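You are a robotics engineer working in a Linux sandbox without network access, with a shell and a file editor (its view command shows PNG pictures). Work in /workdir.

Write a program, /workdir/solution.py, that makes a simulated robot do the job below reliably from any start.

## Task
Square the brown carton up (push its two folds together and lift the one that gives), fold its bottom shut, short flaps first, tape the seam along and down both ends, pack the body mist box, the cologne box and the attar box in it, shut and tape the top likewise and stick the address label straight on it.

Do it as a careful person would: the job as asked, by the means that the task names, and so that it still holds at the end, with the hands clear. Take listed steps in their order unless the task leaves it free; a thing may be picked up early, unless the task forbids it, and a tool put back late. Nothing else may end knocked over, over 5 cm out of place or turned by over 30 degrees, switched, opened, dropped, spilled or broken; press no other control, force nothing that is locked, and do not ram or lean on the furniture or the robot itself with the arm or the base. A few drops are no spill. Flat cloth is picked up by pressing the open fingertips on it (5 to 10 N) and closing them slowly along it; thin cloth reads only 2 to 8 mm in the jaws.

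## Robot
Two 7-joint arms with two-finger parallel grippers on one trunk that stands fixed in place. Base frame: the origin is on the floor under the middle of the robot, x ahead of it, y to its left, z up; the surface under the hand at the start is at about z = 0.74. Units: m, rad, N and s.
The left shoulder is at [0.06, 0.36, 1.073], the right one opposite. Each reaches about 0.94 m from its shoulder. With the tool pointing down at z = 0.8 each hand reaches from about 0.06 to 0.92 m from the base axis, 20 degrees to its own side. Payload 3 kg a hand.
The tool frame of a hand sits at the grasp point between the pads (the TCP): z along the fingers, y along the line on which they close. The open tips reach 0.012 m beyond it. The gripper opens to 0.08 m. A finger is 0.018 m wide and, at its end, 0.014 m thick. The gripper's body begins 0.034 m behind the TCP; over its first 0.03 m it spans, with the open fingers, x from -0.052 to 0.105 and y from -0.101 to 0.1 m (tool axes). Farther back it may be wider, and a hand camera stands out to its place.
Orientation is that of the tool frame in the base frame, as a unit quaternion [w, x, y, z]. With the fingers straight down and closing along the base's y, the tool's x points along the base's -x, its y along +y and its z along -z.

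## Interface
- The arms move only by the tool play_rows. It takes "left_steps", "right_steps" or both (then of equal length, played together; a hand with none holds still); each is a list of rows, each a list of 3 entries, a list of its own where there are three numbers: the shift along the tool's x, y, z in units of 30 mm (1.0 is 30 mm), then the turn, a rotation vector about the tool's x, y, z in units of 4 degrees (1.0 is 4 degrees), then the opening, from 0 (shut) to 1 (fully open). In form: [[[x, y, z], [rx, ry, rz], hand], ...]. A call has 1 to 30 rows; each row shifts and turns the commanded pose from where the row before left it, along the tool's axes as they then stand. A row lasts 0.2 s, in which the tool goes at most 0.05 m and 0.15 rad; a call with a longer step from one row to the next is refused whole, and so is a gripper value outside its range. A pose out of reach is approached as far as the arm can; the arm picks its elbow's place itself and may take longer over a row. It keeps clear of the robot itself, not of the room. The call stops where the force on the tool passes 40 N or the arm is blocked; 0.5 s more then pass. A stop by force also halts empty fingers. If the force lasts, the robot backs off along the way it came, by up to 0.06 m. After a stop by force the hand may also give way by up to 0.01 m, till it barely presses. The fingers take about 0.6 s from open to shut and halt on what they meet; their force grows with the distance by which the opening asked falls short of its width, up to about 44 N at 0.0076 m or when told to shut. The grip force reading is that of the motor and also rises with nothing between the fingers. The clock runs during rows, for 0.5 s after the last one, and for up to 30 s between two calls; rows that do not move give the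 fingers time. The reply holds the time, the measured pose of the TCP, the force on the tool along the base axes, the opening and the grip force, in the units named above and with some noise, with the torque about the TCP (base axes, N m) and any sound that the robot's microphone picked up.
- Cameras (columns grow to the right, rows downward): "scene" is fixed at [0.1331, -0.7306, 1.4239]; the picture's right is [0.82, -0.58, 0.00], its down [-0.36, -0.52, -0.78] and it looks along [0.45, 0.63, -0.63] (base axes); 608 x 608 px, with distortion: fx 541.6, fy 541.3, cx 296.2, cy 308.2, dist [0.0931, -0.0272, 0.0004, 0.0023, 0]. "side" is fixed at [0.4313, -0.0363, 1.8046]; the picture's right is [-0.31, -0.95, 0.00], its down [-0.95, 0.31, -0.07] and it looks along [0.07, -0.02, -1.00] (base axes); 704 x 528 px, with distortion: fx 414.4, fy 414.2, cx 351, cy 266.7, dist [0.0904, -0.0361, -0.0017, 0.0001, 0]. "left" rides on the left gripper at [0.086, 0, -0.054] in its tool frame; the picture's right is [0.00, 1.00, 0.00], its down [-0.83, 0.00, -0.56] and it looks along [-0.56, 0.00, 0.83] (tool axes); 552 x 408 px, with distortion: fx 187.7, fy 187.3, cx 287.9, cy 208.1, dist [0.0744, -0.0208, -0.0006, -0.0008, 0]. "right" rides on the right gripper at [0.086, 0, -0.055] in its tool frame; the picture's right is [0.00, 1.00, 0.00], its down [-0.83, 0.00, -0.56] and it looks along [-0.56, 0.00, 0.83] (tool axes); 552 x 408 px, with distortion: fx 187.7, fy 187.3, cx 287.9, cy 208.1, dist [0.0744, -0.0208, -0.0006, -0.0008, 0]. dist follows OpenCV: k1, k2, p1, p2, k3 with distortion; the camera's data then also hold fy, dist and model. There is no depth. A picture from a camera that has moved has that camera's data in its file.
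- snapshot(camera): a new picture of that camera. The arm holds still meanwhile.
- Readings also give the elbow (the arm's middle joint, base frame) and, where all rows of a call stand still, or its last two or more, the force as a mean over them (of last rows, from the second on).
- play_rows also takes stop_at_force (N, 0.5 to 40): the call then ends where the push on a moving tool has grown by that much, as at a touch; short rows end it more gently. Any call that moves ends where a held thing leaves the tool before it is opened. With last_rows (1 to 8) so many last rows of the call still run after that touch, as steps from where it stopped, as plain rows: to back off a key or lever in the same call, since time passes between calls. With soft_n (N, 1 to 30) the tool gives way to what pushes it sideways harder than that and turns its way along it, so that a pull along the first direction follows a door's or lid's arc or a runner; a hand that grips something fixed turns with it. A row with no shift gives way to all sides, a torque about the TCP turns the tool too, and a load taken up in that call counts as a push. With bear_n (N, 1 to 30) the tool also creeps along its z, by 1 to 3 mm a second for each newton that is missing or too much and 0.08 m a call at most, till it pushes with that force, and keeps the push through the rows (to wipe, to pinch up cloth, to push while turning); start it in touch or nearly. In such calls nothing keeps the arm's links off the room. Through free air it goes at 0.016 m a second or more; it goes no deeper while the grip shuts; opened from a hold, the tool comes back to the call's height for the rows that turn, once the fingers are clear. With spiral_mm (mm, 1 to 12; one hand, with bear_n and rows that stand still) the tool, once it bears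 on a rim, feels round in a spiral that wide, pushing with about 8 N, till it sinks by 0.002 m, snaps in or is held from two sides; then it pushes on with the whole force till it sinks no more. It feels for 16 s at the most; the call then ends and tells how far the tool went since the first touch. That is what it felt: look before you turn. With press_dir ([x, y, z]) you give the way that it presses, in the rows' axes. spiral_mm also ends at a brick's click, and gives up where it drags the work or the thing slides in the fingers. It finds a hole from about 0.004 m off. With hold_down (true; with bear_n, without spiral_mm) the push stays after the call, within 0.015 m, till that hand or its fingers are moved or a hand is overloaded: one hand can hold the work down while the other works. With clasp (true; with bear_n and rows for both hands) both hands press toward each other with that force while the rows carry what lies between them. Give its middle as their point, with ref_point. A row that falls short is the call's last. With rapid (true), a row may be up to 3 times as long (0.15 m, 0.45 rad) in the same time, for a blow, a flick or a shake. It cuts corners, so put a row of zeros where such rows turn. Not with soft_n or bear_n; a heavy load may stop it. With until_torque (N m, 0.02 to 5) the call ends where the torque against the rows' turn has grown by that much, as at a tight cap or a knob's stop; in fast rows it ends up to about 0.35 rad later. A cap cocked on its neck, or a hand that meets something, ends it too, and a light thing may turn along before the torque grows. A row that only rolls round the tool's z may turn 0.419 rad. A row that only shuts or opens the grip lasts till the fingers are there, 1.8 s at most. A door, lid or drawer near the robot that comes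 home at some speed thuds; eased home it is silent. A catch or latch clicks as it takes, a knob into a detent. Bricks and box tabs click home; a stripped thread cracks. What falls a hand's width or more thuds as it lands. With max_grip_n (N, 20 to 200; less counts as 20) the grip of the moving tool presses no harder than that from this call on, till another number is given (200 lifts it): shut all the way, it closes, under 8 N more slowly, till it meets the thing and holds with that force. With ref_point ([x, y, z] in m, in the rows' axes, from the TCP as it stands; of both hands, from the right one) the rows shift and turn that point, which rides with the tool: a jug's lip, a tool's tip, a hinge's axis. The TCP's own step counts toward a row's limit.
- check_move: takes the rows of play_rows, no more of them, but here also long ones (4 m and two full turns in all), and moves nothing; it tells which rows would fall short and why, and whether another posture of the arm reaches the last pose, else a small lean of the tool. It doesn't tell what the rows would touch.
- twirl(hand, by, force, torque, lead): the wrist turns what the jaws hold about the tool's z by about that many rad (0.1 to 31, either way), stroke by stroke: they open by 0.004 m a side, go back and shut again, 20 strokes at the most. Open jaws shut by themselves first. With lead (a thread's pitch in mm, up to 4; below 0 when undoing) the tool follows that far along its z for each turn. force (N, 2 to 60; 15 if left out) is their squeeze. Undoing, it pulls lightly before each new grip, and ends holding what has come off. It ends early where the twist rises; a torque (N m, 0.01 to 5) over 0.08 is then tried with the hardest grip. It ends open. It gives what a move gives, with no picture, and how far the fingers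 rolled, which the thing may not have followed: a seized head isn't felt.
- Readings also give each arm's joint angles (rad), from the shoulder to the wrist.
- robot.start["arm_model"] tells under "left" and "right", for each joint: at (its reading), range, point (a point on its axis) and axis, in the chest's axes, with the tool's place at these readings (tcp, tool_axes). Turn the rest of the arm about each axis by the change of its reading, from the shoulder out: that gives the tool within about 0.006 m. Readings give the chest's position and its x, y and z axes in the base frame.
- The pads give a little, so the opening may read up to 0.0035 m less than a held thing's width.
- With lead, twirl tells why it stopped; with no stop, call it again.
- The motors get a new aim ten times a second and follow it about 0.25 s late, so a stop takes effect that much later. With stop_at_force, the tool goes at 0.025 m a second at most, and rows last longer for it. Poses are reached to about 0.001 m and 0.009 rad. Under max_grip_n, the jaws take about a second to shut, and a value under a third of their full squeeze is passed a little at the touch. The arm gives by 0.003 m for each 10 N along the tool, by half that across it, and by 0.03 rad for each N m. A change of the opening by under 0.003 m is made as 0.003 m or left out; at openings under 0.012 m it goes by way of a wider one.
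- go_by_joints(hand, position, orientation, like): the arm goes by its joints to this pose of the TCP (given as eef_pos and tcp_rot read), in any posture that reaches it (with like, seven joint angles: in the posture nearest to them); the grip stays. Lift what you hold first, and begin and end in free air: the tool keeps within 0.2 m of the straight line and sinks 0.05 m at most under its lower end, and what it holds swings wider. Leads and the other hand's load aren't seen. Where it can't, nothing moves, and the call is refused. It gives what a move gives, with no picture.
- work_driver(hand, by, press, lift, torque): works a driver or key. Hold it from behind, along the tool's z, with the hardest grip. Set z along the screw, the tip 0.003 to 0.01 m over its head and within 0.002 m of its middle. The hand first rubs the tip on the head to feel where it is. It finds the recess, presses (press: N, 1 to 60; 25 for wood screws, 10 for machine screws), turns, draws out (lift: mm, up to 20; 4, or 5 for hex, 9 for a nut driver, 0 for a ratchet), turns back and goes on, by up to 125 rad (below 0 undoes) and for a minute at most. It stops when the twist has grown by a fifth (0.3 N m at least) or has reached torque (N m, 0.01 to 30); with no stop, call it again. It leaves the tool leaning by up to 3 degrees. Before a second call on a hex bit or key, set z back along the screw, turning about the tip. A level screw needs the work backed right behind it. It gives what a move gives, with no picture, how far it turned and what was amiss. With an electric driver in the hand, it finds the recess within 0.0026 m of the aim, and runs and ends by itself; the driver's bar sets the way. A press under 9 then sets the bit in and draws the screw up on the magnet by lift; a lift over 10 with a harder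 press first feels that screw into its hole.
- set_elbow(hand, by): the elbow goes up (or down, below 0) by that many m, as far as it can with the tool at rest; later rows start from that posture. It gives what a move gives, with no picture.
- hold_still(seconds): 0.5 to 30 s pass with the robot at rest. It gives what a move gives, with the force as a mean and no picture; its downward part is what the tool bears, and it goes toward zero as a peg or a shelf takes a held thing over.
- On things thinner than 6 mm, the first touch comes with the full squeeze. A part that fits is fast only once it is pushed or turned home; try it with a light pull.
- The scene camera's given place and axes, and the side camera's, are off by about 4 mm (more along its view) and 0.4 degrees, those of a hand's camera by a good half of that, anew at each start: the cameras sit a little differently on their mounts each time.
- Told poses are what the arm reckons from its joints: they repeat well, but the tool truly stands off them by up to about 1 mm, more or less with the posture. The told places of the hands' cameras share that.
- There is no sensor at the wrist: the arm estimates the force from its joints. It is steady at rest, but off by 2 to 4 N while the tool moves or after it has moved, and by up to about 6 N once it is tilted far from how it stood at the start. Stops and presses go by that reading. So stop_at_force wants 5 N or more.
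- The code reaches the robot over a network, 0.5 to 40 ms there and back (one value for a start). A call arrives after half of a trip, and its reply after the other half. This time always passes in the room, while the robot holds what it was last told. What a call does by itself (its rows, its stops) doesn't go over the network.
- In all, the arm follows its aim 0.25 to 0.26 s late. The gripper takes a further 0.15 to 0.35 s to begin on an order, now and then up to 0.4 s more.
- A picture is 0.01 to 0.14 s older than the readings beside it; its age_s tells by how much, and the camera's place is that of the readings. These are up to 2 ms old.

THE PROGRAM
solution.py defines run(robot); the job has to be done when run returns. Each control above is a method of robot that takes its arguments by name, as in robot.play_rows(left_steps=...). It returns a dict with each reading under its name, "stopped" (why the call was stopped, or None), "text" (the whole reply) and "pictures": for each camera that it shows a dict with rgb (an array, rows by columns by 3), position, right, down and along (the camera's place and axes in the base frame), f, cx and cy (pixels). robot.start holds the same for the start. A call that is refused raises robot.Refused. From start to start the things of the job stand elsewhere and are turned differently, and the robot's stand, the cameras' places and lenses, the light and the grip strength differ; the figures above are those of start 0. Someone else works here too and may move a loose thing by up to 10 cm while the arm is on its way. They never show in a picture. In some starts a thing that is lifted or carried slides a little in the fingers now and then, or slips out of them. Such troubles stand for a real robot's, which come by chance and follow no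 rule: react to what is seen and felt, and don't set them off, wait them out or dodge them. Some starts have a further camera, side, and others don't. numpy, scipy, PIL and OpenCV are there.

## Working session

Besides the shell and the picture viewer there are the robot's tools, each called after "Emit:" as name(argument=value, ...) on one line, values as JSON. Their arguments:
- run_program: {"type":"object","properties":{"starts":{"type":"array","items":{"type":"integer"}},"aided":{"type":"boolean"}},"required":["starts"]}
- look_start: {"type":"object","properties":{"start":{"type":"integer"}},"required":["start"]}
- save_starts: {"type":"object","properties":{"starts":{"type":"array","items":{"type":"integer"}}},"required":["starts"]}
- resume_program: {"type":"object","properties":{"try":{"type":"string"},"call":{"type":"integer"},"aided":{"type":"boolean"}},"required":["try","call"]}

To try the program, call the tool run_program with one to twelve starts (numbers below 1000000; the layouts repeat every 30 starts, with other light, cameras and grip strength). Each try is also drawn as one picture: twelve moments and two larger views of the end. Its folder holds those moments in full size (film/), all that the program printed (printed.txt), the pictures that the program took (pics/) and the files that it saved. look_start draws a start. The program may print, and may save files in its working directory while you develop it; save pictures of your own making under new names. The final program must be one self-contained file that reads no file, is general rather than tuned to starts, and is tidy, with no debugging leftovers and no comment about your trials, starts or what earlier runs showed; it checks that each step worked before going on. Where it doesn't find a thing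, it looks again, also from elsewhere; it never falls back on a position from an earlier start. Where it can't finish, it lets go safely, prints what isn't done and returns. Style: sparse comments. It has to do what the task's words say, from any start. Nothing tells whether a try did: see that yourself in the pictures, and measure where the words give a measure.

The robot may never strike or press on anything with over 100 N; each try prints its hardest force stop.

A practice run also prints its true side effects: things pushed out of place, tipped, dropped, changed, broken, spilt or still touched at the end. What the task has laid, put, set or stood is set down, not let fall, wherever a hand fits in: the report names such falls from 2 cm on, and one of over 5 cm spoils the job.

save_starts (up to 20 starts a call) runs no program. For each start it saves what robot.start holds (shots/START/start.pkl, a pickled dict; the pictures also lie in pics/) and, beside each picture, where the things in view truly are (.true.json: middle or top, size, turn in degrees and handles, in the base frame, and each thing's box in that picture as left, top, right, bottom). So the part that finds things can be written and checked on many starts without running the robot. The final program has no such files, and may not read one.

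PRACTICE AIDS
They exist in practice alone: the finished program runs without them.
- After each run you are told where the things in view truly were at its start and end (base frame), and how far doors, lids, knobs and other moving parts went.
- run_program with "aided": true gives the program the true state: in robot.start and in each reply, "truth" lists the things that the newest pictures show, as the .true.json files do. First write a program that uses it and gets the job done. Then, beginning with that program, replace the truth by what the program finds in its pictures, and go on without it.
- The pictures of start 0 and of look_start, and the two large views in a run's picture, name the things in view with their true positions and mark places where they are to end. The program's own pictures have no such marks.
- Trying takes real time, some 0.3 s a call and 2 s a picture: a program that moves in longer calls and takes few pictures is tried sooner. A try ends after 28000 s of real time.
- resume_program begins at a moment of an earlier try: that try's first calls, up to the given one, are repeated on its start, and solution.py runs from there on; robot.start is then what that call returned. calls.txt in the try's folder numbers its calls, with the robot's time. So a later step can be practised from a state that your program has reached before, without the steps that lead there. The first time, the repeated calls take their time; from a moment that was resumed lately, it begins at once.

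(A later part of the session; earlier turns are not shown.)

```bash
cd /workdir && sed -n 305,482p src/j_job.py
```

```text
    def move_gun(self, place, grip, *way):
        arms = self.arms
        arms.reach(right=above(grip, 0.05), grip=0.08)
        if not self.grasp(R, grip, 0.07, (0.017, 0.036), 200 if place[2, 2] > -0.5 else 20):
            return
        held = np.vstack([hand_shape(0.02), moved(inv(grip) @ place, GUN_SHAPE)])
        if place[2, 2] > 0.5 and clearance(moved(arms.swing(R, way[-1])[1:], held), self.scene.around(GUN)) > 0.005:
            way = way[1:]
        try:
            arms.rise(R, level=way[0][2, 3], speed=0.08)
            arms.travel(right=way[0])
            arms.move(right=way[:-1], speed=0.06)
        finally:
            if arms.width(R) > 0.015:
                arms.feel(15, right=at_height(arms.aim[R], way[-1][2, 3]))
            arms.grip([R], 0.08)

    def hover(self, name, hands_at):
        """Goes over a thing, and follows it until a look from there agrees with the look before."""
        scene = self.scene
        for _ in range(5):
            place = scene.places[name]
            views = hands_at(place)
            if not scene.see(name, scene.look_from(**views), within=0.13):
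                scene.survey([name], list(views))
                if scene.places[name][2, 2] < 0.9:
                    self.homes.setdefault(name, place)
                    self.lost.append(name)
                    raise Failed(f"the {name} has tipped over")
            elif alike(place, scene.places[name], 0.008, 6):
                return scene.places[name]
        raise Failed(f"the {name} was not found where it was")

    def best_grip(self, name, grips, blocks=None):
        frames = self.scene.places[name] @ grips
        on_end = self.scene.places[name][2, 3] > TABLE + 0.04
        scores = self.scene.rate(frames, AT_BOX, blocks=blocks or self.scene.around(name)) - 2 * on_end
        liking = 0.05 * (frames[:, 1, 0] - frames[:, 0, 0]) - 0.004 * np.arange(len(grips))
        best = (np.minimum(scores, 0.7) + liking).argmax()
        return scores[best], grips[best]

    def grasp(self, hand, goal, opening, widths, force):
        """From over the goal, feels down to it and shuts. Goes up again unless the fingers then hold such a width."""
        arms = self.arms
        arms.move(**{hand: above(goal, 0.035)}, speed=0.05, grip=opening, rest=1)
        if not arms.feel(9, **{hand: goal}):
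            arms.grip([hand], max(0, widths[0] - 0.02), force)
            if widths[0] < arms.width(hand) < widths[1]:
                return True
            arms.grip([hand], opening)
        arms.move(**{hand: above(goal, 0.05)}, speed=0.05)
        return False

    def take(self, hand, name, choose_grip, *fingers):
        """Lifts a thing, after a last look from just over it. Returns the grip."""
        arms = self.arms
        for _ in range(5):
            place = self.hover(name, lambda at: {hand: above(at @ choose_grip(), 0.14)})
            grip = choose_grip()
            arms.reach(**{hand: above(place @ grip, 0.05)}, level=arms.aim[hand][2, 3])
            if self.scene.still_there(name, hand) and self.grasp(hand, place @ grip, *fingers):
                self.loads[hand] = name, arms.width(hand), grip
                self.homes.setdefault(name, place)
                arms.move(**{hand: lifting(place, grip, arms.squeeze(hand))}, speed=0.04, spin=0.5)
                return grip
        raise Failed(f"the {name} could not be taken")

    def take_box(self, name, grips):
        def choose_grip():
            score, grip = self.best_grip(name, grips)
            need(score > -0.3 or grips is PARKING_GRIPS, f"the {name} lies where it cannot be taken for packing")
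            return grip

        self.homes.pop(name, None)
        return self.take(L, name, choose_grip, 0.07, (0.031, 0.057), 20)

    def take_gun(self):
        self.take(R, GUN, lambda: GUN_GRIP, 0.06, (0.017, 0.027), 200)

    def check_load(self, hand):
        name, width, _ = self.loads[hand]
        need(self.arms.width(hand) > width - 0.007, f"the {name} slipped out of the fingers")

    def carry(self, hand, goal):
        """Carries the hand's load nowhere higher than it takes to clear the other things."""
        arms, name = self.arms, self.loads[hand][0]
        way, shape = arms.swing(hand, goal), WITH_BOX if name in BOXES else WITH_GUN
        blocks = self.scene.around(name) + [(pose(), (9, 9, TABLE))]

        def lowest(t):
            tight = [z for z in np.arange(0.09, 0.41 if name == GUN else 0.35, 0.01)
                     if clearance(moved(at_height(t, TABLE + z), shape), blocks) < 0.03]
            return TABLE + max(tight, default=0.09) + 0.01

        heights = ndimage.maximum_filter1d(list(map(lowest, way)), 3)
        heights[::8] = np.maximum(heights[::8], (way[0][2, 3], goal[2, 3]))
        heights = np.minimum(np.maximum.accumulate(heights), np.maximum.accumulate(heights[::-1])[::-1])
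        arms.rise(hand, level=heights[0])
        arms.unwind(hand, beyond=0.7)
        arms.travel(**{hand: goal}, heights=heights)
        arms.sink(heights[-1] - goal[2, 3], **{hand: goal})
        self.check_load(hand)

    def put(self, hand, place):
        arms, (name, _, grip) = self.arms, self.loads[hand]
        way = lifting(place, grip, arms.squeeze(hand))[::-1]
        self.carry(hand, way[0])
        arms.move(**{hand: way}, speed=0.04, spin=0.5)
        arms.feel(8, **{hand: above(place @ grip, -0.001)})
        self.check_load(hand)
        arms.grip([hand], arms.width(hand) + 0.02)
        self.scene.places[name] = place
        del self.loads[hand]
        arms.rise(hand, level=TABLE + 0.15)

    def tidy_gun(self):
        """A gun that has slid in the fingers comes to lie off its place, and is put right."""
        for _ in range(4):
            place = self.hover(GUN, lambda at: {R: above(at @ GUN_GRIP, 0.14)})
            if alike(place, self.homes.setdefault(GUN, place), 0.022, 12):
                del self.homes[GUN]
                return
            self.take_gun()
            self.put(R, self.homes[GUN])
        raise Failed("the tape gun could not be put back")

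    # ------------------------------------------------------------ squaring up

    def look_at_flat(self):
        def hands_at(place):
            middle = place[:3, 3]
            return {h: viewing(np.clip(middle + (-0.04, 0.17 * SIDE[h], 0.36), (0.38, -9, 0), (0.62, 9, 9)),
                               middle + (0.03, 0.03 * SIDE[h], 0), X) for h in HANDS}
        return self.hover("flat carton", hands_at)

    def lay_out(self):
        """Slides the flat carton to where both folds can be reached."""
        arms, scene = self.arms, self.scene
        spots = grid((0.1, 0.125, 0.15, 0.18, 0.22), np.arange(-0.25, 0.11, 0.04), (-100, -90, -80))
        frames = vec(*(flat_pose(scene.near + x, y, TABLE, yaw) for x, y, yaw in spots))
        for _ in range(4):
            start = goal = self.look_at_flat()
            scores, score = scene.rate(frames, SQUEEZING, RISING_SHAPE), scene.rate(start, SQUEEZING, RISING_SHAPE)[0]
            if score < 0.5 * scores.max() or abs(yaw_of(start) + 92) > 16:
                goal = frames[np.argmax(scores - detours(start, frames))]
            way = scene.way(start, goal, FLAT_SHAPE)
            self.rooms["flat"] = np.vstack([room_for(goal, SQUEEZING),
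                                            moved(start if goal is start else way, FLAT_SHAPE)])
            before = arms.last["clock"]
            self.make_room()
            if goal is start:
                return start if arms.last["clock"] == before else self.look_at_flat()
            options = [shift(y=y) @ turn(Z, yaw)
                       for yaw, y in grid((0, 20, -20, 35, -35), (0, 0.02, -0.02, 0.04, -0.04))
                       if abs(y) + 0.115 * abs(sin(yaw)) < 0.076]
            option = max(options, key=lambda t: min(0.7, scene.rate(way[::4] @ t, DRAGGING).min()))
            over = hands(start @ option @ dragging(0.02))
            arms.reach(**over, grip=0.07, level=TABLE + 0.15)
            arms.press(over, {L: -Z, R: -Z}, 8, 0.0003, first=0.009)
            hold = inv(start) @ vec(arms.aim[L], arms.aim[R])
            arms.both([t @ hold for t in way[1:]], speed=0.06, spin=0.4, rest=1)
            scene.places["flat carton"] = goal
        raise Failed("the flat carton could not be slid clear")

    def squeeze(self):
        """Pushes the flat carton's folds together and lifts the right one."""
        arms, scene = self.arms, self.scene
        flat = self.lay_out()
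        arms.reach(*above(flat @ at_folds(0.014), 0.05), level=TABLE + 0.15)
        need(scene.between_hands(flat), "the flat carton was not where it had been")
        arms.both(above(flat @ at_folds(0.014), 0.02), speed=0.05, grip=0.05)
        need(not arms.feel(12, **hands(above(flat @ at_folds(0.014), 0.003))), "the fingers came down on something")
        arms.both([flat @ at_folds(0.007), flat @ at_folds(0)], speed=0.012, rest=2)
        arms.both(flat @ lifting_fold(5), speed=0.012)
        arms.both([flat @ lifting_fold(angle) for angle in range(10, 26, 5)], speed=0.04, rest=2)
        need((arms.force(R) - arms.force(L)) @ flat[:3, 0] > 9, "the fold did not come up")
        return flat
```

```bash
cd /workdir && cat src/h_scene.py
```

```text
# ---------------------------------------------------------------- the scene

class Scene:
    """Where the things are, as the hand cameras last saw them."""

    def __init__(self, arms):
        self.arms = arms
        self.places, self.mounts = {}, {}
        self.near, self.left, self.top = XS[0], YS[-1], None
        self.carton, self.skew, self.flaps = None, 0.0, np.zeros(4)

    def shoot(self, *hands):
        pictures = []
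        for hand in hands:
            data = self.arms.robot.snapshot(camera=hand)["pictures"][hand]
            picture = Picture(data, self.arms.measured(hand), self.arms.width(hand))
            if len(self.mounts.setdefault(hand, [])) < 3 and self.arms.width(hand) > 0.0795:
                self.mounts[hand] += mount_errors(picture)
            pictures.append(picture.correct(np.median(self.mounts[hand] or [0 * X], 0)))
        return pictures

    def look_from(self, level=HIGH, **views):
        views = {hand: self.arms.chains[hand].within_reach([t])[0] for hand, t in views.items()}
        close = all(np.less(gap(t, self.arms.aim[hand]), (0.03, 0.5)).all() for hand, t in views.items())
        self.arms.reach(**views, level=0 if close else level, grip=0.08)
        return self.shoot(*views)

    def see_table(self, pictures):
        bare = ndimage.binary_opening(plan_view(pictures, "table", 0) > 0.4, iterations=2)
        parts, count = ndimage.label(bare)
        if not count:
            raise Failed("the table was not found")
        bare = parts == np.bincount(parts[bare]).argmax()
        self.near = np.percentile(XS[bare.argmax(0)[bare.any(0)]], 30)
        self.left = np.percentile(YS[::-1][bare[:, ::-1].argmax(1)[bare.any(1)]], 60)
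        self.top = cv2.fillConvexPoly(np.uint8(bare), cv2.convexHull(cv2.findNonZero(np.uint8(bare))), 1) > 0

    def see(self, name, pictures, within=9.0):
        """Searches for a thing within that distance of where it was, and measures it. True if it is there."""
        allowed = (XS[:, None] > self.near) & (YS < self.left) & (self.top | (name in ("label", "leaflet")))
        if name in self.places:
            allowed &= near_to(self.places[name], within)
        if name in BOXES and GUN in self.places:
            allowed &= ~near_to(self.places[GUN] @ shift(-0.04), 0.2)
        if name in BOXES and self.carton is not None:
            faces = standing(self.carton[2, 3])(*self.carton[:2, 3], yaw_of(self.carton), self.skew, *self.flaps)
            pictures = [picture.blank(rims(faces)) for picture in pictures]
        place, quality = lying_thing(name, pictures, allowed)
        if name == GUN and name in self.places and len(pictures) > 1:
            place, quality = fallen_gun(pictures, allowed & (YS < 0.3), place)
        if quality < 0.35:
            return False
        self.places[name] = place
        if name == "label":
            self.places["feeder"] = place
        return True

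    def still_there(self, name, hand):
        place = self.places[name]
        colour, faces = LOOKS[name][2], faces_of(name, place[2, 3])

        def slid(x, y, yaw):
            return apply(shift(x, y) @ turn(Z, yaw, place[:3, 3]) @ place, faces)

        (x, y, yaw), quality = fit([(p, colour, slid) for p in self.shoot(hand)], (0, 0, 0), (0.01, 0.01, 10))
        return quality > 0.3 and math.hypot(x, y) < 0.008 and abs(yaw) < 6

    def between_hands(self, flat):
        """Whether each hand, low over its fold, sees card where the flat carton's end should be."""
        ends = [apply(flat, grid(end * vec(0.1, 0.125, 0.15), np.linspace(-0.108, 0.108, 5), [0.01]))
                for end in (-1, 1)]
        sights = [picture.shows("card", points) for picture, points in zip(self.shoot(*HANDS), ends)]
        return all(has.sum() > 0.85 * clear.sum() for has, clear in sights)

    def gun_sits_right(self):
        """Whether the handle still fills the right camera's view as far as it should."""
        back = HANDLE + grid(np.linspace(-0.042, 0.015, 10), (-0.005, 0, 0.005), [0.013])
        return share(self.shoot(R), "red", apply(self.arms.measured(R) @ inv(GUN_GRIP), back)).mean() > 0.85

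    def survey(self, names, hands=HANDS):
        """Looks over the table from one place after another until all these things are found."""
        pictures, missing = [], list(names)
        for k, (x, *sides) in enumerate(((0.42, 0.2, -0.36), (0.56, 0.36, -0.56), (0.62, 0.1, -0.25), (0.4, 0, -0.65))):
            ahead = max(0.1, self.near + 0.3 - x)
            pictures += self.look_from(**{h: viewing((x, y, 1.2), (x + ahead, 0.85 * y, TABLE), X)
                                          for h, y in zip(HANDS, sides) if h in hands})
            if not self.places:
                self.see_table(pictures)
            if k > (2 if GUN in missing and GUN in self.places else 0):
                missing = [name for name in missing if not self.see(name, pictures)]
                if not set(missing) - {"leaflet"}:
                    return
        raise Failed("not found: " + ", ".join(missing))

    def see_carton(self, pictures):
        rim = self.carton[2, 3]
        sightings = [(p, "card", standing(rim)) for p in pictures]
        yaw = yaw_of(self.carton)
        found = spot(pictures, plain_patches("card", OUTER, 0, rim - TABLE),
                     yaw + np.arange(-40, 41, 8), near_to(self.carton, 0.15))
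        guesses = [(*guess, self.skew, *self.flaps) for guess in ((*self.carton[:2, 3], yaw), found[0])]
        (x, y, yaw, skew, *flaps), quality = best_fit(sightings, guesses, (0.008, 0.008, 4, 4, 12, 12, 12, 12))
        if quality > 0.5:
            self.carton, self.skew, self.flaps = flat_pose(x, y, rim, yaw), skew, vec(*flaps)
        return quality > 0.5

    def measure_carton(self, hands=HANDS):
        """Looks at the standing carton from its sides."""
        pictures = []
        for ahead, aside, height in (0.08, 0.27, 0.4), (0.2, 0.2, 0.4), (0.1, 0.3, 0.5):
            middle = vec(*self.carton[:2, 3], TABLE + 0.06)
            x, aside = np.clip(middle[0] + ahead, 0.45, 0.68), aside + 0.05 * (len(hands) == 1)
            eyes = {h: vec(x, middle[1] + SIDE[h] * aside, TABLE + height) for h in hands}
            views = {h: viewing(eye, middle + Z * 0.08, middle - eye + Z * height) for h, eye in eyes.items()}
            pictures += self.look_from(**views)
            if len(pictures) > 1 and self.see_carton(pictures):
                return
        raise Failed("the carton does not stand as it should")

    def is_taped(self):
        """Looks from both ends whether the tape's line is everywhere more orange than the card beside it."""
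        pictures = []
        for hand, out in zip(HANDS, (-X, X)):
            frames = vec(*(self.carton @ turn(Z, yaw, out * 0.1) @ tips_at(out * 0.13 + Z * height, out, tilt)
                           for height, tilt, yaw in grid((0.035, 0.07), (10, -10), (0, 30, -30))))
            scores = self.rate(frames, [{hand: (pose(), hand_shape(0.08))}], blocks=self.blocks())
            self.arms.rest(*HANDS)
            pictures += self.look_from(**{hand: frames[np.minimum(scores, 0.7).argmax()]})
        line = [(along, 0, SHUT) for along in np.linspace(-0.09, 0.09, 10)]
        line += [(end * OUTER[0], 0, z) for end in (-1, 1) for z in (-0.008, -0.026)]
        points = apply(self.carton, vec(*line)[:, None] + np.outer((-0.04, -0.008, 0, 0.008, 0.04), Y))
        warmth = vec(*(p.warmth(points) for p in pictures))
        contrast = np.median(warmth[..., 1:4], -1) - warmth[..., ::4].mean(-1)
        # The tape may glare in one of the two views.
        return min(*contrast[:, :10].max(0), *contrast[0, 10:12], *contrast[1, 12:]) > 0.1

    def is_packed(self, name):
        inside = grid(np.linspace(-0.09, 0.09, 19), np.linspace(-0.06, 0.06, 13), [TABLE - UPRIGHT + 0.04])
        for aside in 0, -0.06:
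            pictures = self.look_from(left=self.carton @ viewing((aside, aside - 0.04, 0.27), (0, 0, 0), Y))
            if share(pictures, BOXES[name], apply(self.carton, inside)).mean() > 0.05:
                return True
        return False

    def see_label(self, frame):
        """Looks down on the carton. How the label lies in the given frame, or None if it is not there."""
        picture, = self.look_from(TABLE + 0.3, left=self.carton @ viewing((0, -0.08, 0.26), (0, 0.03, 0), Y))
        if share([picture], "white", apply(frame, grid(*np.outer(LABEL, np.linspace(-0.8, 0.8, 7))))).mean() < 0.4:
            return None
        sighting = picture, "white", lambda x, y, yaw: apply(frame @ flat_pose(x, y, 0, yaw), [rectangle(LABEL, 0)])
        (x, y, yaw), quality = fit([sighting], (0, 0, 0), (0.01, 0.01, 10))
        return flat_pose(x, y, 0, yaw) if quality > 0.45 else pose()

    def blocks(self, *without):
        return [(place @ middle, half) for name, place in self.places.items() if name not in without
                for middle, half in BULK.get(name, [])] + ARM_BASES

    def on_table(self, points):
        inner = ndimage.binary_erosion(self.top & (XS[:, None] > self.near) & (YS < self.left), iterations=13)
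        return ndimage.map_coordinates(inner, np.transpose((points - vec(XS[0], YS[0])) / CELL), order=0)

    def around(self, *names):
        return self.blocks(*names) + ([] if self.carton is None else carton_blocks(self.carton, self.flaps))

    def rate(self, frames, keys, body=None, blocks=None):
        """For each frame, how well the keys are reached clear of the things and the other arm. 1 is ample."""
        frames = np.reshape(frames, (-1, 4, 4))
        blocks = self.blocks("flat carton", *BOXES) if blocks is None else blocks
        shape = np.vstack([room_for(pose(), keys)] + ([] if body is None else [body]))
        scores = np.minimum(1, [clearance(moved(frame, shape), blocks) / 0.015 for frame in frames])
        for key in keys:
            hopeful, links = scores > -1, []
            if not hopeful.any():
                break
            for hand, (t, _) in key.items():
                joints, margins = self.arms.chains[hand].postures(frames[hopeful] @ t)
                scores[hopeful] = np.minimum(scores[hopeful], margins / 0.25)
                links.append(self.arms.chains[hand].links(joints))
            if len(links) == 2:
                apart = np.linalg.norm(links[0][:, :, None] - links[1][:, None], axis=3)
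                apart[:, :4, :4] = 1
                scores[hopeful] = np.minimum(scores[hopeful], (apart.min((1, 2)) - GIRTH) / 0.025)
        return np.maximum(scores, -1)

    def way(self, start, goal, body):
        """A way along the table, bowed toward the robot as far as it takes to pass the things."""
        blocks = self.blocks("flat carton", *BOXES)
        ways = [[shift(-bow * sin(180 * f)) @ blend(start, goal, f) for f in np.linspace(0, 1, 13)]
                for bow in (0, 0.025, 0.05, 0.08)]
        return max(ways, key=lambda way: min(0.012, clearance(moved(way[1:-1], body), blocks)))

    def best_stand(self, rim, yaws, merit):
        """Where the carton stands best: first coarsely, then finely.

        On a table that begins far off it keeps to the right, to leave the boxes room, and its shut bottom may jut out.
        """
        far = np.clip(self.near - 0.46, 0, 0.05)
        edge = self.near - far * (rim == UPRIGHT)
        options = coarse = grid((0.008, 0.025, 0.045, 0.07, 0.1, 0.13),
                                np.arange(-0.29, min(0.26, self.left - 0.13), 0.03), yaws)
        for _ in range(2):
            frames = vec(*(flat_pose(edge + 0.1 * abs(cos(yaw)) + 0.07 * abs(sin(yaw)) + x, y, rim, yaw)
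                           for x, y, yaw in options))
            best = np.argsort(60 * far * np.maximum(-0.08, options[:, 1]) - merit(frames))[:5]
            options = np.vstack(options[best, None] + grid((-0.01, 0, 0.01), (-0.011, 0, 0.011), (-3, 0, 3)))
            options = np.clip(options, coarse.min(0), coarse.max(0))
        return frames[best[0]]

    def parking(self, name, grip, room, later):
        """A spot of bare table outside the room, where the box can be put with that grip and later be taken from."""
        blocks = self.around(name)
        room = room[room[:, 2] - room[:, 3] < TABLE + 0.06]
        spots = grid(np.arange(0.25, 0.93, 0.03), np.arange(self.left - 0.071, 0, -0.03))
        frames = vec(*(flat_pose(x, y, TABLE, yaw) for x, y in spots[self.on_table(spots)]
                       for yaw in range(0, 360, 45)))
        frames = frames[self.arms.chains[L].postures(above(frames @ grip, 0.2))[1] > 0.1]
        scores = vec(*(min(clearance(room, [(t @ shift(z=BOX[2]), BOX)]), clearance(moved(t, BOX_SHAPE), blocks))
                       for t in frames))
        best = np.argsort(-scores)[:max(100, np.sum(scores > 0.025))]
        frames, scores = frames[best], (scores[best] - 0.01) / 0.025
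        again = np.max([self.rate(frames @ g, AT_BOX, blocks=self.blocks(name, "flat carton") + later)
                        for g in PACKING_GRIPS], 0)
        scores = np.min([scores, again, self.rate(frames @ grip, AT_BOX, blocks=blocks)], 0)
        far_left = frames[:, 1, 3] + 0.3 * frames[:, 0, 3]
        return frames[np.argmax(np.interp(scores, (-1, 0.5, 0.9), (-6, 0, 0.2)) + far_left)]


def faces_of(name, z):
    """A thing's outline. A box on its narrow side or on end is placed so high that its top is where it would be."""
    if name not in BOXES:
        return LOOKS[name][3]
    upward = np.abs(2 * (BOX - BOX[2]) + TABLE - z).argmin()
    return cuboid(vec(*np.delete(BOX, upward), 0), TABLE - z, 2 * BOX[2])


def lying_thing(name, pictures, allowed):
    """Where a thing lies and how well that fits."""
    patches, yaws, colour, _ = LOOKS[name]
    guess, score = spot(pictures, patches, yaws, allowed)
    if score < (0.25 if name in BOXES else 0.6):
        return None, 0

    def measure(z):
        guesses = [guess + Z * by for by in ((0, -45, 45, 90) if name in BOXES else (0,))]
        sightings = [(p, colour, lying(faces_of(name, z), z)) for p in pictures]
        (x, y, yaw), quality = best_fit(sightings, guesses, (0.01, 0.01, 10))
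        return flat_pose(x, y, z, yaw), quality

    found = measure(TABLE)
    if name in BOXES and found[1] < 0.7:
        tipped = max(map(measure, TABLE + 2 * (BOX[:2] - BOX[2])), key=lambda find: find[1])
        if tipped[1] > max(0.6, found[1] + 0.2):
            return tipped
    return found


def gun_likeness(pictures, guess):
    """A measure, for poses near the guess, of how well each part of the gun shows its colour where it is not hidden."""
    points, parts = np.vstack(GUN_PARTS), np.repeat(range(4), list(map(len, GUN_PARTS)))
    fronts = []
    for picture in pictures:
        order = np.linalg.norm(apply(guess, points) - picture.at, axis=1).argsort()
        cells = picture.project(apply(guess, points[order])) // 3 @ (1, 9999)
        fronts.append(order[np.unique(cells, return_index=True)[1][::2]])
    parts = parts[np.hstack(fronts)]

    def likeness(place):
        (red, clear), (card, _), (table, _) = np.concatenate(
            [[picture.shows(colour, apply(place, points[front])) for colour in ("red", "card", "table")]
             for picture, front in zip(pictures, fronts)], 2)
        right = np.bincount(parts, np.choose(parts, (red, red, card, clear - table - red)))
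        return np.average(right / (np.bincount(parts, clear) + 5), weights=np.bincount(parts) ** 0.5)

    return likeness


def fallen_gun(pictures, allowed, flat):
    """The gun's pose on any side, flat or propped up: its handle is measured, and the rest is tried round that."""
    guesses = []

    def middle(x, y, yaw, z, pitch):
        return flat_pose(x, y, TABLE + z, yaw) @ turn(Y, pitch)

    def handle(half, *values):
        return apply(middle(*values), cuboid(vec(half, 0.011, 0), -0.012, 0.012))

    def likeness(place):
        return gun_likeness(pictures, place)(place)

    def refined(place):
        for size in 2, 2, 1, 1, 0.5:
            measure = gun_likeness(pictures, place)
            for axis in (X, Y, Z) * 2:
                for step in pose(axis * 0.003 * size), turn(axis, size * (2 + 4 * axis[0]), HANDLE):
                    place = max(place, place @ step, place @ inv(step), key=measure)
        return place

    for height, pitch in (0.025, 0), (0.045, -22), (0.05, 0), (0.075, 20), (0.12, 28), (0.165, 50):
        patches = [("red", weight / 3, height - x * sin(pitch),
                    (patch(-0.021, 0.021, -0.01, 0.01) + (x, y)) * (cos(pitch), 1))
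                   for x in (-0.043, 0, 0.043) for y, weight in ((0, 1), (0.028, -0.5), (-0.028, -0.5))]
        guess, score = spot(pictures, patches, range(-180, 180, 6), ndimage.binary_dilation(allowed, iterations=20))
        (half, *values), _ = fit([(p, "red", handle) for p in pictures], (0.06, *guess, height, pitch),
                                 (0.01, 0.01, 0.01, 10, 0.01, 5))
        for yaw, roll in grid((0, 180), range(0, 360, 90)):
            place = middle(*values) @ turn(Z, yaw) @ turn(X, roll) @ pose(X * (0.0646 - half) - HANDLE)
            if score > 0.4 and allowed[near_to(place @ pose(HUB), 0.02)].any():
                guesses.append(place)
    finds = [(place, likeness(place) - 0.1) for place in map(refined, sorted(guesses, key=likeness)[-4:])]
    return max([(flat, 0 if flat is None else likeness(flat) - 0.05), *finds], key=lambda find: find[1])


def near_to(place, radius):
    return np.hypot(XS[:, None] - place[0, 3], YS - place[1, 3]) < radius


def detours(start, frames):
    return vec(*(d + 0.1 * a for d, a in (gap(start, frame) for frame in frames)))


def carton_blocks(carton, flaps):
    spread = FLAP * np.sin(np.radians(np.maximum(0, np.negative(flaps)))).reshape(2, 2).max(1)
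    half = (FLAP if min(flaps) < 75 else 0.015) / 2
    tops = [(carton @ shift(z=half), OUTER + (*spread * part, half)) for part in (vec(1, 0.3), vec(0.3, 1))]
    return [(carton @ shift(z=-0.1), OUTER + Z * 0.1), *tops]
```

```bash
cd /workdir && cat src/c_arms.py src/e_poses.py
```

```text
# ---------------------------------------------------------------- arms

HIGH = 1.05


class Arms:
    """Turns poses in the base frame into rows and keeps track of what was commanded."""

    def __init__(self, robot):
        self.robot = robot
        self.last = robot.start
        self.chains = {h: Chain(robot.start["arm_model"][h], robot.start["chest position"]) for h in HANDS}
        self.aim = {h: self.measured(h) for h in HANDS}
        self.opening = {h: min(0.08, self.width(h)) for h in HANDS}
        self.agreed = {h: 4 for h in HANDS}
        self.heard = ""

    def measured(self, hand):
        w, x, y, z = self.last[hand + "_tcp_rot"]
        return pose(self.last[hand + "_eef_pos"], Rotation.from_quat([x, y, z, w]).as_matrix())

    def width(self, hand):
        return self.last[hand + "_grip_width"]

    def squeeze(self, hand):
        return self.last[hand + "_finger_force"]

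    def force(self, hand):
        return np.array(self.last[hand + "_wrist_force"])

    def joints(self, hand):
        return np.array(self.last[hand + "_joint angles"])

    def play(self, steps, **options):
        """steps: for each hand a list of (pose, opening), one for each row."""
        count = len(next(iter(steps.values())))
        size = math.ceil(count / math.ceil(count / 30))
        for first in range(0, count, size):
            rows = {}
            for hand, path in steps.items():
                at, rows[hand + "_steps"] = self.aim[hand], []
                for t, opening in path[first:first + size]:
                    move = at[:3, :3].T @ (t[:3, 3] - at[:3, 3]) / 0.03
                    spin = np.degrees(turn_between(at, t)) / 4
                    rows[hand + "_steps"].append([move.tolist(), spin.tolist(), min(1.0, float(opening) / 0.08)])
                    at = t
                self.aim[hand], self.opening[hand] = at, opening
            try:
                self.last = self.robot.play_rows(**rows, **options)
            except self.robot.Refused as why:
                self.last = {**self.last, "stopped": str(why), "text": ""}
            self.heard += " ".join(line for line in self.last["text"].splitlines() if line.startswith("heard"))
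            self.check(steps)

    def check(self, hands):
        why = self.last["stopped"]
        astray = any(d > 0.02 or a > 0.15 for d, a in (gap(self.aim[h], self.measured(h)) for h in hands))
        if not why and (astray or "out of reach" in self.last["text"]):
            why = "a pose was out of reach"
        if why:
            self.aim.update({h: self.measured(h) for h in hands})
            self.agreed.update({h: 0 for h in hands})
            raise Failed(why)

    def move(self, left=None, right=None, speed=0.22, spin=0.7, grip=None, rest=0, **options):
        """Goes through one pose or a list of poses with either hand or both in step."""
        paths = {h: np.reshape(p, (-1, 4, 4)) for h, p in ((L, left), (R, right)) if p is not None}
        opening = {h: self.opening[h] if grip is None else grip for h in paths}
        at = {h: self.aim[h] for h in paths}
        steps = {h: [] for h in paths}
        for k in range(max(map(len, paths.values()))):
            to = {h: p[min(k, len(p) - 1)] for h, p in paths.items()}
            seconds = max(max(d / speed, a / spin) for d, a in (gap(at[h], to[h]) for h in paths))
            count = max(1, math.ceil(seconds / 0.2 - 1e-6))
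            for h in paths:
                steps[h] += [(blend(at[h], to[h], (i + 1) / count), opening[h]) for i in range(count)]
            at = to
        for h in paths:
            steps[h] += steps[h][-1:] * rest
        self.play(steps, **options)

    def both(self, pairs, **options):
        self.move(*np.swapaxes(np.reshape(pairs, (-1, 2, 4, 4)), 0, 1), **options)

    def feel(self, force, **goals):
        """Goes slowly and stops at a touch of that force. True if it did."""
        try:
            self.move(**goals, speed=0.024, stop_at_force=force)
        except Failed:
            return True
        return False

    def swing(self, hand, goal):
        """A straight way to the goal that turns the wrist the way round that keeps it within its range."""
        at, chain = self.aim[hand], self.chains[hand]
        start = lean_and_yaw(at, 0)
        end = lean_and_yaw(goal, start[2])
        ways = [[pose(at[:3, 3] + (goal[:3, 3] - at[:3, 3]) * f, leaning(*(start + (e - start) * f)))
                 for f in np.linspace(0, 1, 9)] for e in (end, end - Z * math.copysign(360, end[2] - start[2]))]
        twists = np.unwrap(chain.postures(ways)[0][:, 6].reshape(2, -1))
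        twists = twists[:, -1] - twists[:, 0] + self.joints(hand)[6]
        return ways[np.abs(twists - EASY[6]).argmin()]

    def travel(self, left=None, right=None, heights=None, speed=0.22, spin=0.7, **options):
        """Goes through free air, where the measured pose shows how far the commanded one has crept."""
        ways = {h: self.swing(h, goal) for h, goal in ((L, left), (R, right)) if goal is not None}
        if heights is not None:
            ways = {h: list(map(at_height, way, heights)) for h, way in ways.items()}
        ways = {h: [self.aim[h], *self.chains[h].within_reach(way[1:])] for h, way in ways.items()}
        seconds = np.max([vec(*map(gap, way, way[1:])) / (speed, spin) for way in ways.values()], (0, 2))
        times = np.cumsum([0, *seconds + 1e-5])
        stages = np.interp(np.linspace(0, times[-1], math.ceil(times[-1] / 0.2) + 1), times, range(9))[1:] - 1e-9
        self.move(**{h: [blend(way[int(s)], way[int(s) + 1], s % 1) for s in stages] for h, way in ways.items()},
                  speed=speed * 1.02, spin=spin * 1.02, **options)
        for hand in ways:
            if self.width(hand) > 0.03 or not self.agreed[hand]:
                self.agreed[hand] += 1
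                self.aim[hand] = blend(self.aim[hand], self.measured(hand), 1 / min(5, self.agreed[hand]))
            self.unwind(hand)

    def rise(self, *hands, level=HIGH, speed=0.18):
        low = {h: at_height(self.aim[h], level) for h in hands if self.aim[h][2, 3] < level - 0.01}
        if low:
            self.move(**{h: self.chains[h].within_reach([blend(self.aim[h], t, 0.5), t]) for h, t in low.items()},
                      speed=speed)

    def reach(self, left=None, right=None, level=HIGH, **options):
        """Goes up, across and down to the poses, slowly at the end."""
        goals = {h: t for h, t in ((L, left), (R, right)) if t is not None}
        self.rise(*goals, level=level)
        for hand in goals:
            self.unwind(hand, beyond=0.7)
        self.travel(**{h: above(t, max(0, level - t[2, 3])) for h, t in goals.items()}, **options)
        self.sink(max(level - t[2, 3] for t in goals.values()), **goals)

    def sink(self, drop, **goals):
        if drop > 0:
            heights = [z for z in (0.035, 0.02, 0.01) if z < drop] + [0]
            self.move(**{h: [blend(t, self.aim[h], z / drop) for z in heights] for h, t in goals.items()}, speed=0.15)

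    def rest(self, *hands):
        aside = 0.33 + max([0] + [-SIDE[h] * self.aim[h][1, 3] for h in HANDS if h not in hands])
        self.reach(**{h: pose((0.48, SIDE[h] * aside, 1.1), down(-45 * SIDE[h])) for h in hands})
        for hand in hands:
            self.unwind(hand, freely=True)

    def grip(self, hands, opening, force=200):
        self.move(**{h: self.aim[h] for h in hands}, grip=opening, rest=5, max_grip_n=force)

    def press(self, starts, towards, force, give, reach=0.012, first=0.0):
        """From poses just clear of a thing, the hands go on until each pushes with that force. Returns how far.

        give is how far a hand yields for each newton; the first step is `first` longer.
        """
        self.move(**starts, speed=0.05, rest=2)
        idle = {h: self.force(h) for h in starts}
        depth = {h: first + 0.6 * force * give for h in starts}
        for _ in range(10):
            self.move(**{h: pose(towards[h] * depth[h]) @ starts[h] for h in starts}, speed=0.015, rest=2)
            missing = {h: force - (idle[h] - self.force(h)) @ towards[h] for h in starts}
            if all(-0.5 * force < m < 0.2 * force for m in missing.values()):
                break
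            depth = {h: depth[h] + 0.8 * missing[h] * give for h in starts}
            if max(depth.values()) > first + force * give + reach:
                raise Failed("a hand met nothing where it was to press")
        return depth

    def unwind(self, hand, beyond=0.25, freely=False):
        """Brings a twisted arm back to its comfortable posture; unless freely, in steps that hardly move the hand."""
        t, chain, now = self.aim[hand], self.chains[hand], self.joints(hand)
        easy = chain.postures(t)[0][0]
        twist = np.abs(easy - now).max()
        if twist <= beyond:
            return
        count = round(twist / 0.5)
        way, margins = chain.postures([t] * (count + 1), np.linspace(now, easy, count + 1))
        if np.abs(np.diff(way, axis=0)).max() > 0.9 or margins[1:].min() < 0:
            way = [now, easy] if freely else []
        x, y, z, w = Rotation.from_matrix(t[:3, :3]).as_quat()
        for joints in way[1:]:
            try:
                self.last = self.robot.go_by_joints(hand=hand, position=t[:3, 3].tolist(), orientation=[w, x, y, z],
                                                    like=joints.tolist())
            except self.robot.Refused:
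                return
            self.check([hand])


# ---------------------------------------------------------------- the things, and how the hands meet them
# The standing carton's frame has x along the seam, toward where the tape ends, and lies at the height of its rim.
# A pair holds the left and the right hand's pose.

TABLE = 0.74
CARD, FLAP = 0.0035, 0.0705
INNER = vec(0.1, 0.07, 0)
OUTER = INNER + CARD
SIDES = -X, X, -Y, Y
UPENDED, UPRIGHT = TABLE + 0.168, TABLE + 0.1
SHUT = 0.0055
TIP = 0.012
FLAT = vec(0.1685, 0.122, 0)
BOX = vec(0.05, 0.026, 0.018)
LABEL = vec(0.038, 0.04, 0)
FEEDER = 0.075
GUN = "tape gun"
HANDLE = vec(-0.088, -0.0178, 0.0303)
HUB = vec(0.0356, 0.0093, 0.054)
ROLLER = vec(0.1363, -0.0485, 0.029)
GUN_GRIP = pose((-0.04, -0.0175, 0.029), down(0))
GUN_SHAPE = np.vstack([balls(np.linspace((-0.14, -0.0175, 0.029), (-0.03, -0.0175, 0.029), 6), 0.017),
                       balls([HUB + (0.03 * cos(a), 0.03 * sin(a), -0.025) for a in range(0, 360, 45)], 0.032),
                       balls(np.linspace((0.02, -0.04, 0.029), (0.13, -0.04, 0.029), 4), 0.029)])
BOX_SHAPE = balls(grid([-0.032, 0, 0.032], [-0.008, 0.008], [0.018]), 0.021)
LABEL_GRIP = pose((0.032, -0.031, FEEDER), axes((-cos(38), 0, -sin(38)), -Y))


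def rectangle(half, z):
    return vec((-1, -1, 0), (1, -1, 0), (1, 1, 0), (-1, 1, 0)) * half + Z * z


def hoops(*outlines):
    return balls(np.vstack([np.linspace(c, np.roll(c, -1, 0), 9).reshape(-1, 3) for c in outlines]), 0)


def carton_shape(rim):
    return hoops(*(rectangle(OUTER, z) for z in (TABLE - rim + 0.02, TABLE - rim + 0.07, FLAP)))


def on_flap(out, angle, along, off=0.0):
    """A point on the flap at the side `out`, folded in by that angle, `off` its inner face."""
    hinge = out * INNER + Z * CARD * abs(out[1])
    return hinge + (Z * cos(angle) - out * sin(angle)) * along + (out * cos(angle) + Z * sin(angle)) * off


def tips_at(point, out, tilt):
    """The hand leans toward `out` by tilt, with its camera on that side."""
    return pose(point, axes(-Z * cos(tilt) - out * sin(tilt), out * cos(tilt) - Z * sin(tilt))) @ shift(z=-TIP)


def corners_at(point, out, tilt):
    """The leading corners of both fingertips at a point."""
    return tips_at(point, out, tilt) @ shift(0.009 if tilt <= 90 else -0.009)


def dragging(height):
    return vec(*(tips_at(out * 0.115 + Z * height, out, 0) for out in (-X, X)))


def at_folds(gap_width):
    return vec(corners_at(vec(-0.166 - gap_width, 0, 0.0035), -X, 8),
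               corners_at(vec(0.165 + gap_width, 0, 0.0068), X, 16))


def lifting_fold(angle):
    return vec(at_folds(0)[0], corners_at(vec(0.03 + 0.135 * cos(angle), 0, 0.004 + 0.14 * sin(angle)), X, 20))


def between_folds(angle, tilts=(90, 90), gap_width=0.0):
    """The hands at the two folds of the carton, which is open by that angle, in the frame of the line between them."""
    half = math.hypot(0.1 + 0.07 * cos(angle), 0.07 * sin(angle)) + gap_width
    return vec(*(corners_at(out * half, out, tilt) for out, tilt in zip((-X, X), tilts)))


def pushing(inside, height, tilt=0):
    """The back of one finger of each open hand on a short flap, the other finger outside the wall."""
    hand = turn(X, -tilt) @ pose(Z * TIP, axes(-Z, -Y))
    return vec(*(pose(out * (INNER[0] - inside + 0.056) + (0, -0.03 * sin(tilt), height + 0.009 * sin(tilt))) @ hand
                 for out in (-X, X)))


def pinching(height):
    return vec(*(tips_at(vec(0.05, 0.072, 0) * s + Z * (0.044 + height), X * s, 15) for s in (-1, 1)))


def hugging(gap_width):
    return vec(*(corners_at(out * (OUTER[1] + gap_width) - Z * 0.02, out, 25) for out in (-Y, Y)))


def on_edge(out, angle):
    tilt = np.interp(angle, (-30, 0, 56, 90), (50, 45, 42, 27)) + 5 * out[1]
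    return tips_at(on_flap(out, angle, FLAP, CARD), out, tilt)


def splaying(axis, angle):
    tilt = np.interp(angle, (-100, -50, 16), (-10, 0, 30 if axis[1] else 10))
    return vec(*(tips_at(on_flap(out, angle, 0.058, -0.009 * abs(cos(angle + tilt))), out, tilt)
                 for out in (-axis, axis)))


def raising(angle):
    return vec(*(corners_at(on_flap(out, angle, FLAP, CARD) - Z * 0.014, out, tilt)
                 for out, tilt in ((-Y, 0), (Y, 22))))


def clasping(gap_width, tilt):
    """The open fingers astride two opposite upright edges, in the frame of the line between them."""
    return vec(*(corners_at(out * (0.1106 + gap_width) + Z * math.copysign(0.009, 90 - tilt), out, tilt)
                 for out in (-X, X)))


def rolling(along, height, facing, slope, depth=0.0):
    """The hand with the gun, whose roller is pressed `depth` into a point of the seam's plane."""
    centre = vec(along, 0, SHUT + height) + vec(cos(facing), 0, sin(facing)) * (depth - 0.0155)
    return pose(centre, axes(Y, vec(cos(slope), 0, sin(slope)))) @ pose(-ROLLER) @ GUN_GRIP


def lifting(place, grip, squeeze):
    """The hand's way up with a thing. The gun would droop in weak fingers, so these first tip it up on its edge."""
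    roll = deg(math.acos(np.clip(squeeze / 30, 0.6, 1))) * (grip is GUN_GRIP)
    yaw = np.clip(-15 - yaw_of(place), -45, 0) * roll / 50
    return [above(place @ turn(Z, yaw * part) @ turn(X, roll * part, -0.06 * Y) @ grip, z)
            for part, z in [(0.25, 0), (0.5, 0), (0.8, 0)] * (roll > 0) + [(1, 0.02)]]


def fetching(place, goal, camera, lean):
    """The hand's way with the fallen gun, from a grip with the camera toward that end until it lies right side up.

    A gun on its edge is tipped over where it is. An upturned one hangs by its handle's end and is drawn over its nose.
    """
    side = round(place[2, 2])
    grip = pose(HANDLE + X * (0.048 if side > 0 else -0.045), axes(-Z * (side or 1), camera))
    if side > 0:
        grip = above(grip, 0.02 * sin(lean)) @ turn(Y, lean)
        way = [above(goal @ grip, z) for z in (0.24, 0.05, 0.02, 0)]
    elif side == 0:
        end, along = apply(place, grip[:3, 3]), unit(np.cross(place[:3, 2], Z))
        grip = pose(end + Z * 0.007, axes(-Z, along * camera[0]))
        return [above(turn(along, roll, vec(*end[:2], TABLE)) @ grip, z)
                for roll, z in ((0, 0), (0, 0.03), (42, 0.055), (42, 0.045))]
    else:
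        arc = [(0, 0, 0.09), (0, 40, 0.01), *((angle, 40 * cos(angle), 0) for angle in range(10, 81, 10)), (84.4, 0, 0)]
        way = [goal @ pose((0.225 - 0.36 * sin(angle), HANDLE[1], 0.295 * cos(angle) + z),
                           rot(Y, -tilt) @ axes(-Z, -camera))
               for angle, tilt, z in arc]
    return [place @ grip, *way]


def drawing(name, place, out):
    """The way of the fingertips, just over the top of a box or of the gun's roll, as they draw it toward `out`."""
    top, tilt = apply(place, Z * 2 * BOX[2]), 35
    if name == GUN:
        top, tilt = apply(place, HUB - Z * 0.025) + Z * (0.029 if round(place[2, 2]) else 0.056), 25
    return vec(*(tips_at(top + Z * 0.01 + out * by, out, tilt) for by in (-0.003, 0.05, 0.1)))


def box_grip(offset=0.036, roll=0, pitch=0):
    return shift(offset, 0, 0.034) @ turn(X, roll) @ turn(Y, pitch) @ pose(r=axes(-Z, X))


def box_in(along, roll, pitch, floor):
    """A box lies across the carton with one end just over the floor: the hand does not fit in any deeper."""
    box = pose(r=Rotation.from_rotvec(np.radians([-pitch, roll, 0])).as_matrix() @ rot(Z, -90))
    corner = min(rectangle(BOX, 0), key=lambda c: apply(box, c)[2])
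    low, hand = apply(box, corner), box @ box_grip()
    return shift(along + corner[1] - low[0], -0.028 - hand[1, 3], TABLE - UPRIGHT + floor - low[2]) @ hand


def labelling(height, back=0.0):
    return pose((0.031, -0.005, SHUT + height), axes((0, -cos(18), -sin(18)), X)) @ shift(z=-0.07 - back)


FOLD_LINE = shift(z=-0.0455) @ turn(Z, 38) @ turn(X, -90)
OVERBEND = 132
ON_SHORT_FLAPS = pose((0, -0.035, 0.0075), axes(-Z, -Y))
OVER_NEAR_FLAP = shift(0, -0.04, 0.092) @ ON_SHORT_FLAPS
ON_SEAM = pose((0.03, 0, SHUT + 0.0023), axes(-Z, X - Y)) @ turn(Y, -15) @ shift(z=-TIP)
BESIDE_SEAM = tips_at(vec(0, -0.053, SHUT + 0.005), -Y, 36)
ON_LABEL = tips_at(vec(0, 0.013, SHUT + 0.004), -Y, 25)
LABEL_HELD = inv(pose(r=axes(-X, -Y))) @ turn(X, -8) @ turn(Y, -9) @ flat_pose(-0.033, 0.033, 0, -3.5)
LABEL_PLACE = flat_pose(0, 0.033, SHUT, 90)
BOX_PLACES = box_in(0.063, -18, 21, 0.008), box_in(-0.063, 18, 21, 0.008), box_in(0, 0, 25, 0.007)
# The roller's way: along the seam, height over the top, the direction in which it presses, the gun's slope.
UP_FIRST_END = [(-0.1035, height, 0, -70) for height in (-0.044, -0.026, -0.007)]
ONTO_SEAM = [(-0.0955, 0, -90, -72), (-0.08, 0, -90, -76), (-0.06, 0, -90, -80)]
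ALONG_SEAM = [(along, 0, -90, slope)
              for along, slope in ((-0.025, -92), (0.01, -103), (0.045, -115), (0.075, -127), (0.099, -138))]
DOWN_SECOND_END = [(0.1035, height, -180, -142) for height in (-0.009, -0.026, -0.043)]
ROUND_FIRST_EDGE = [(*UP_FIRST_END[-1], 0.006), (-0.1035, 0, -30, -70, 0.008), (-0.1035, 0, -70, -70, 0.011),
                    (*ONTO_SEAM[0], 0.011)]
ROUND_SECOND_EDGE = [(0.102, 0, -90, -140, 0.003), (0.1035, 0, -135, -142, 0.006), (0.1035, 0, -180, -142, 0.008),
                     (*DOWN_SECOND_END[0], 0.007)]
CUTTING = [(0.1035, -0.043, -180, slope) for slope in range(-136, -116, 3)]
```

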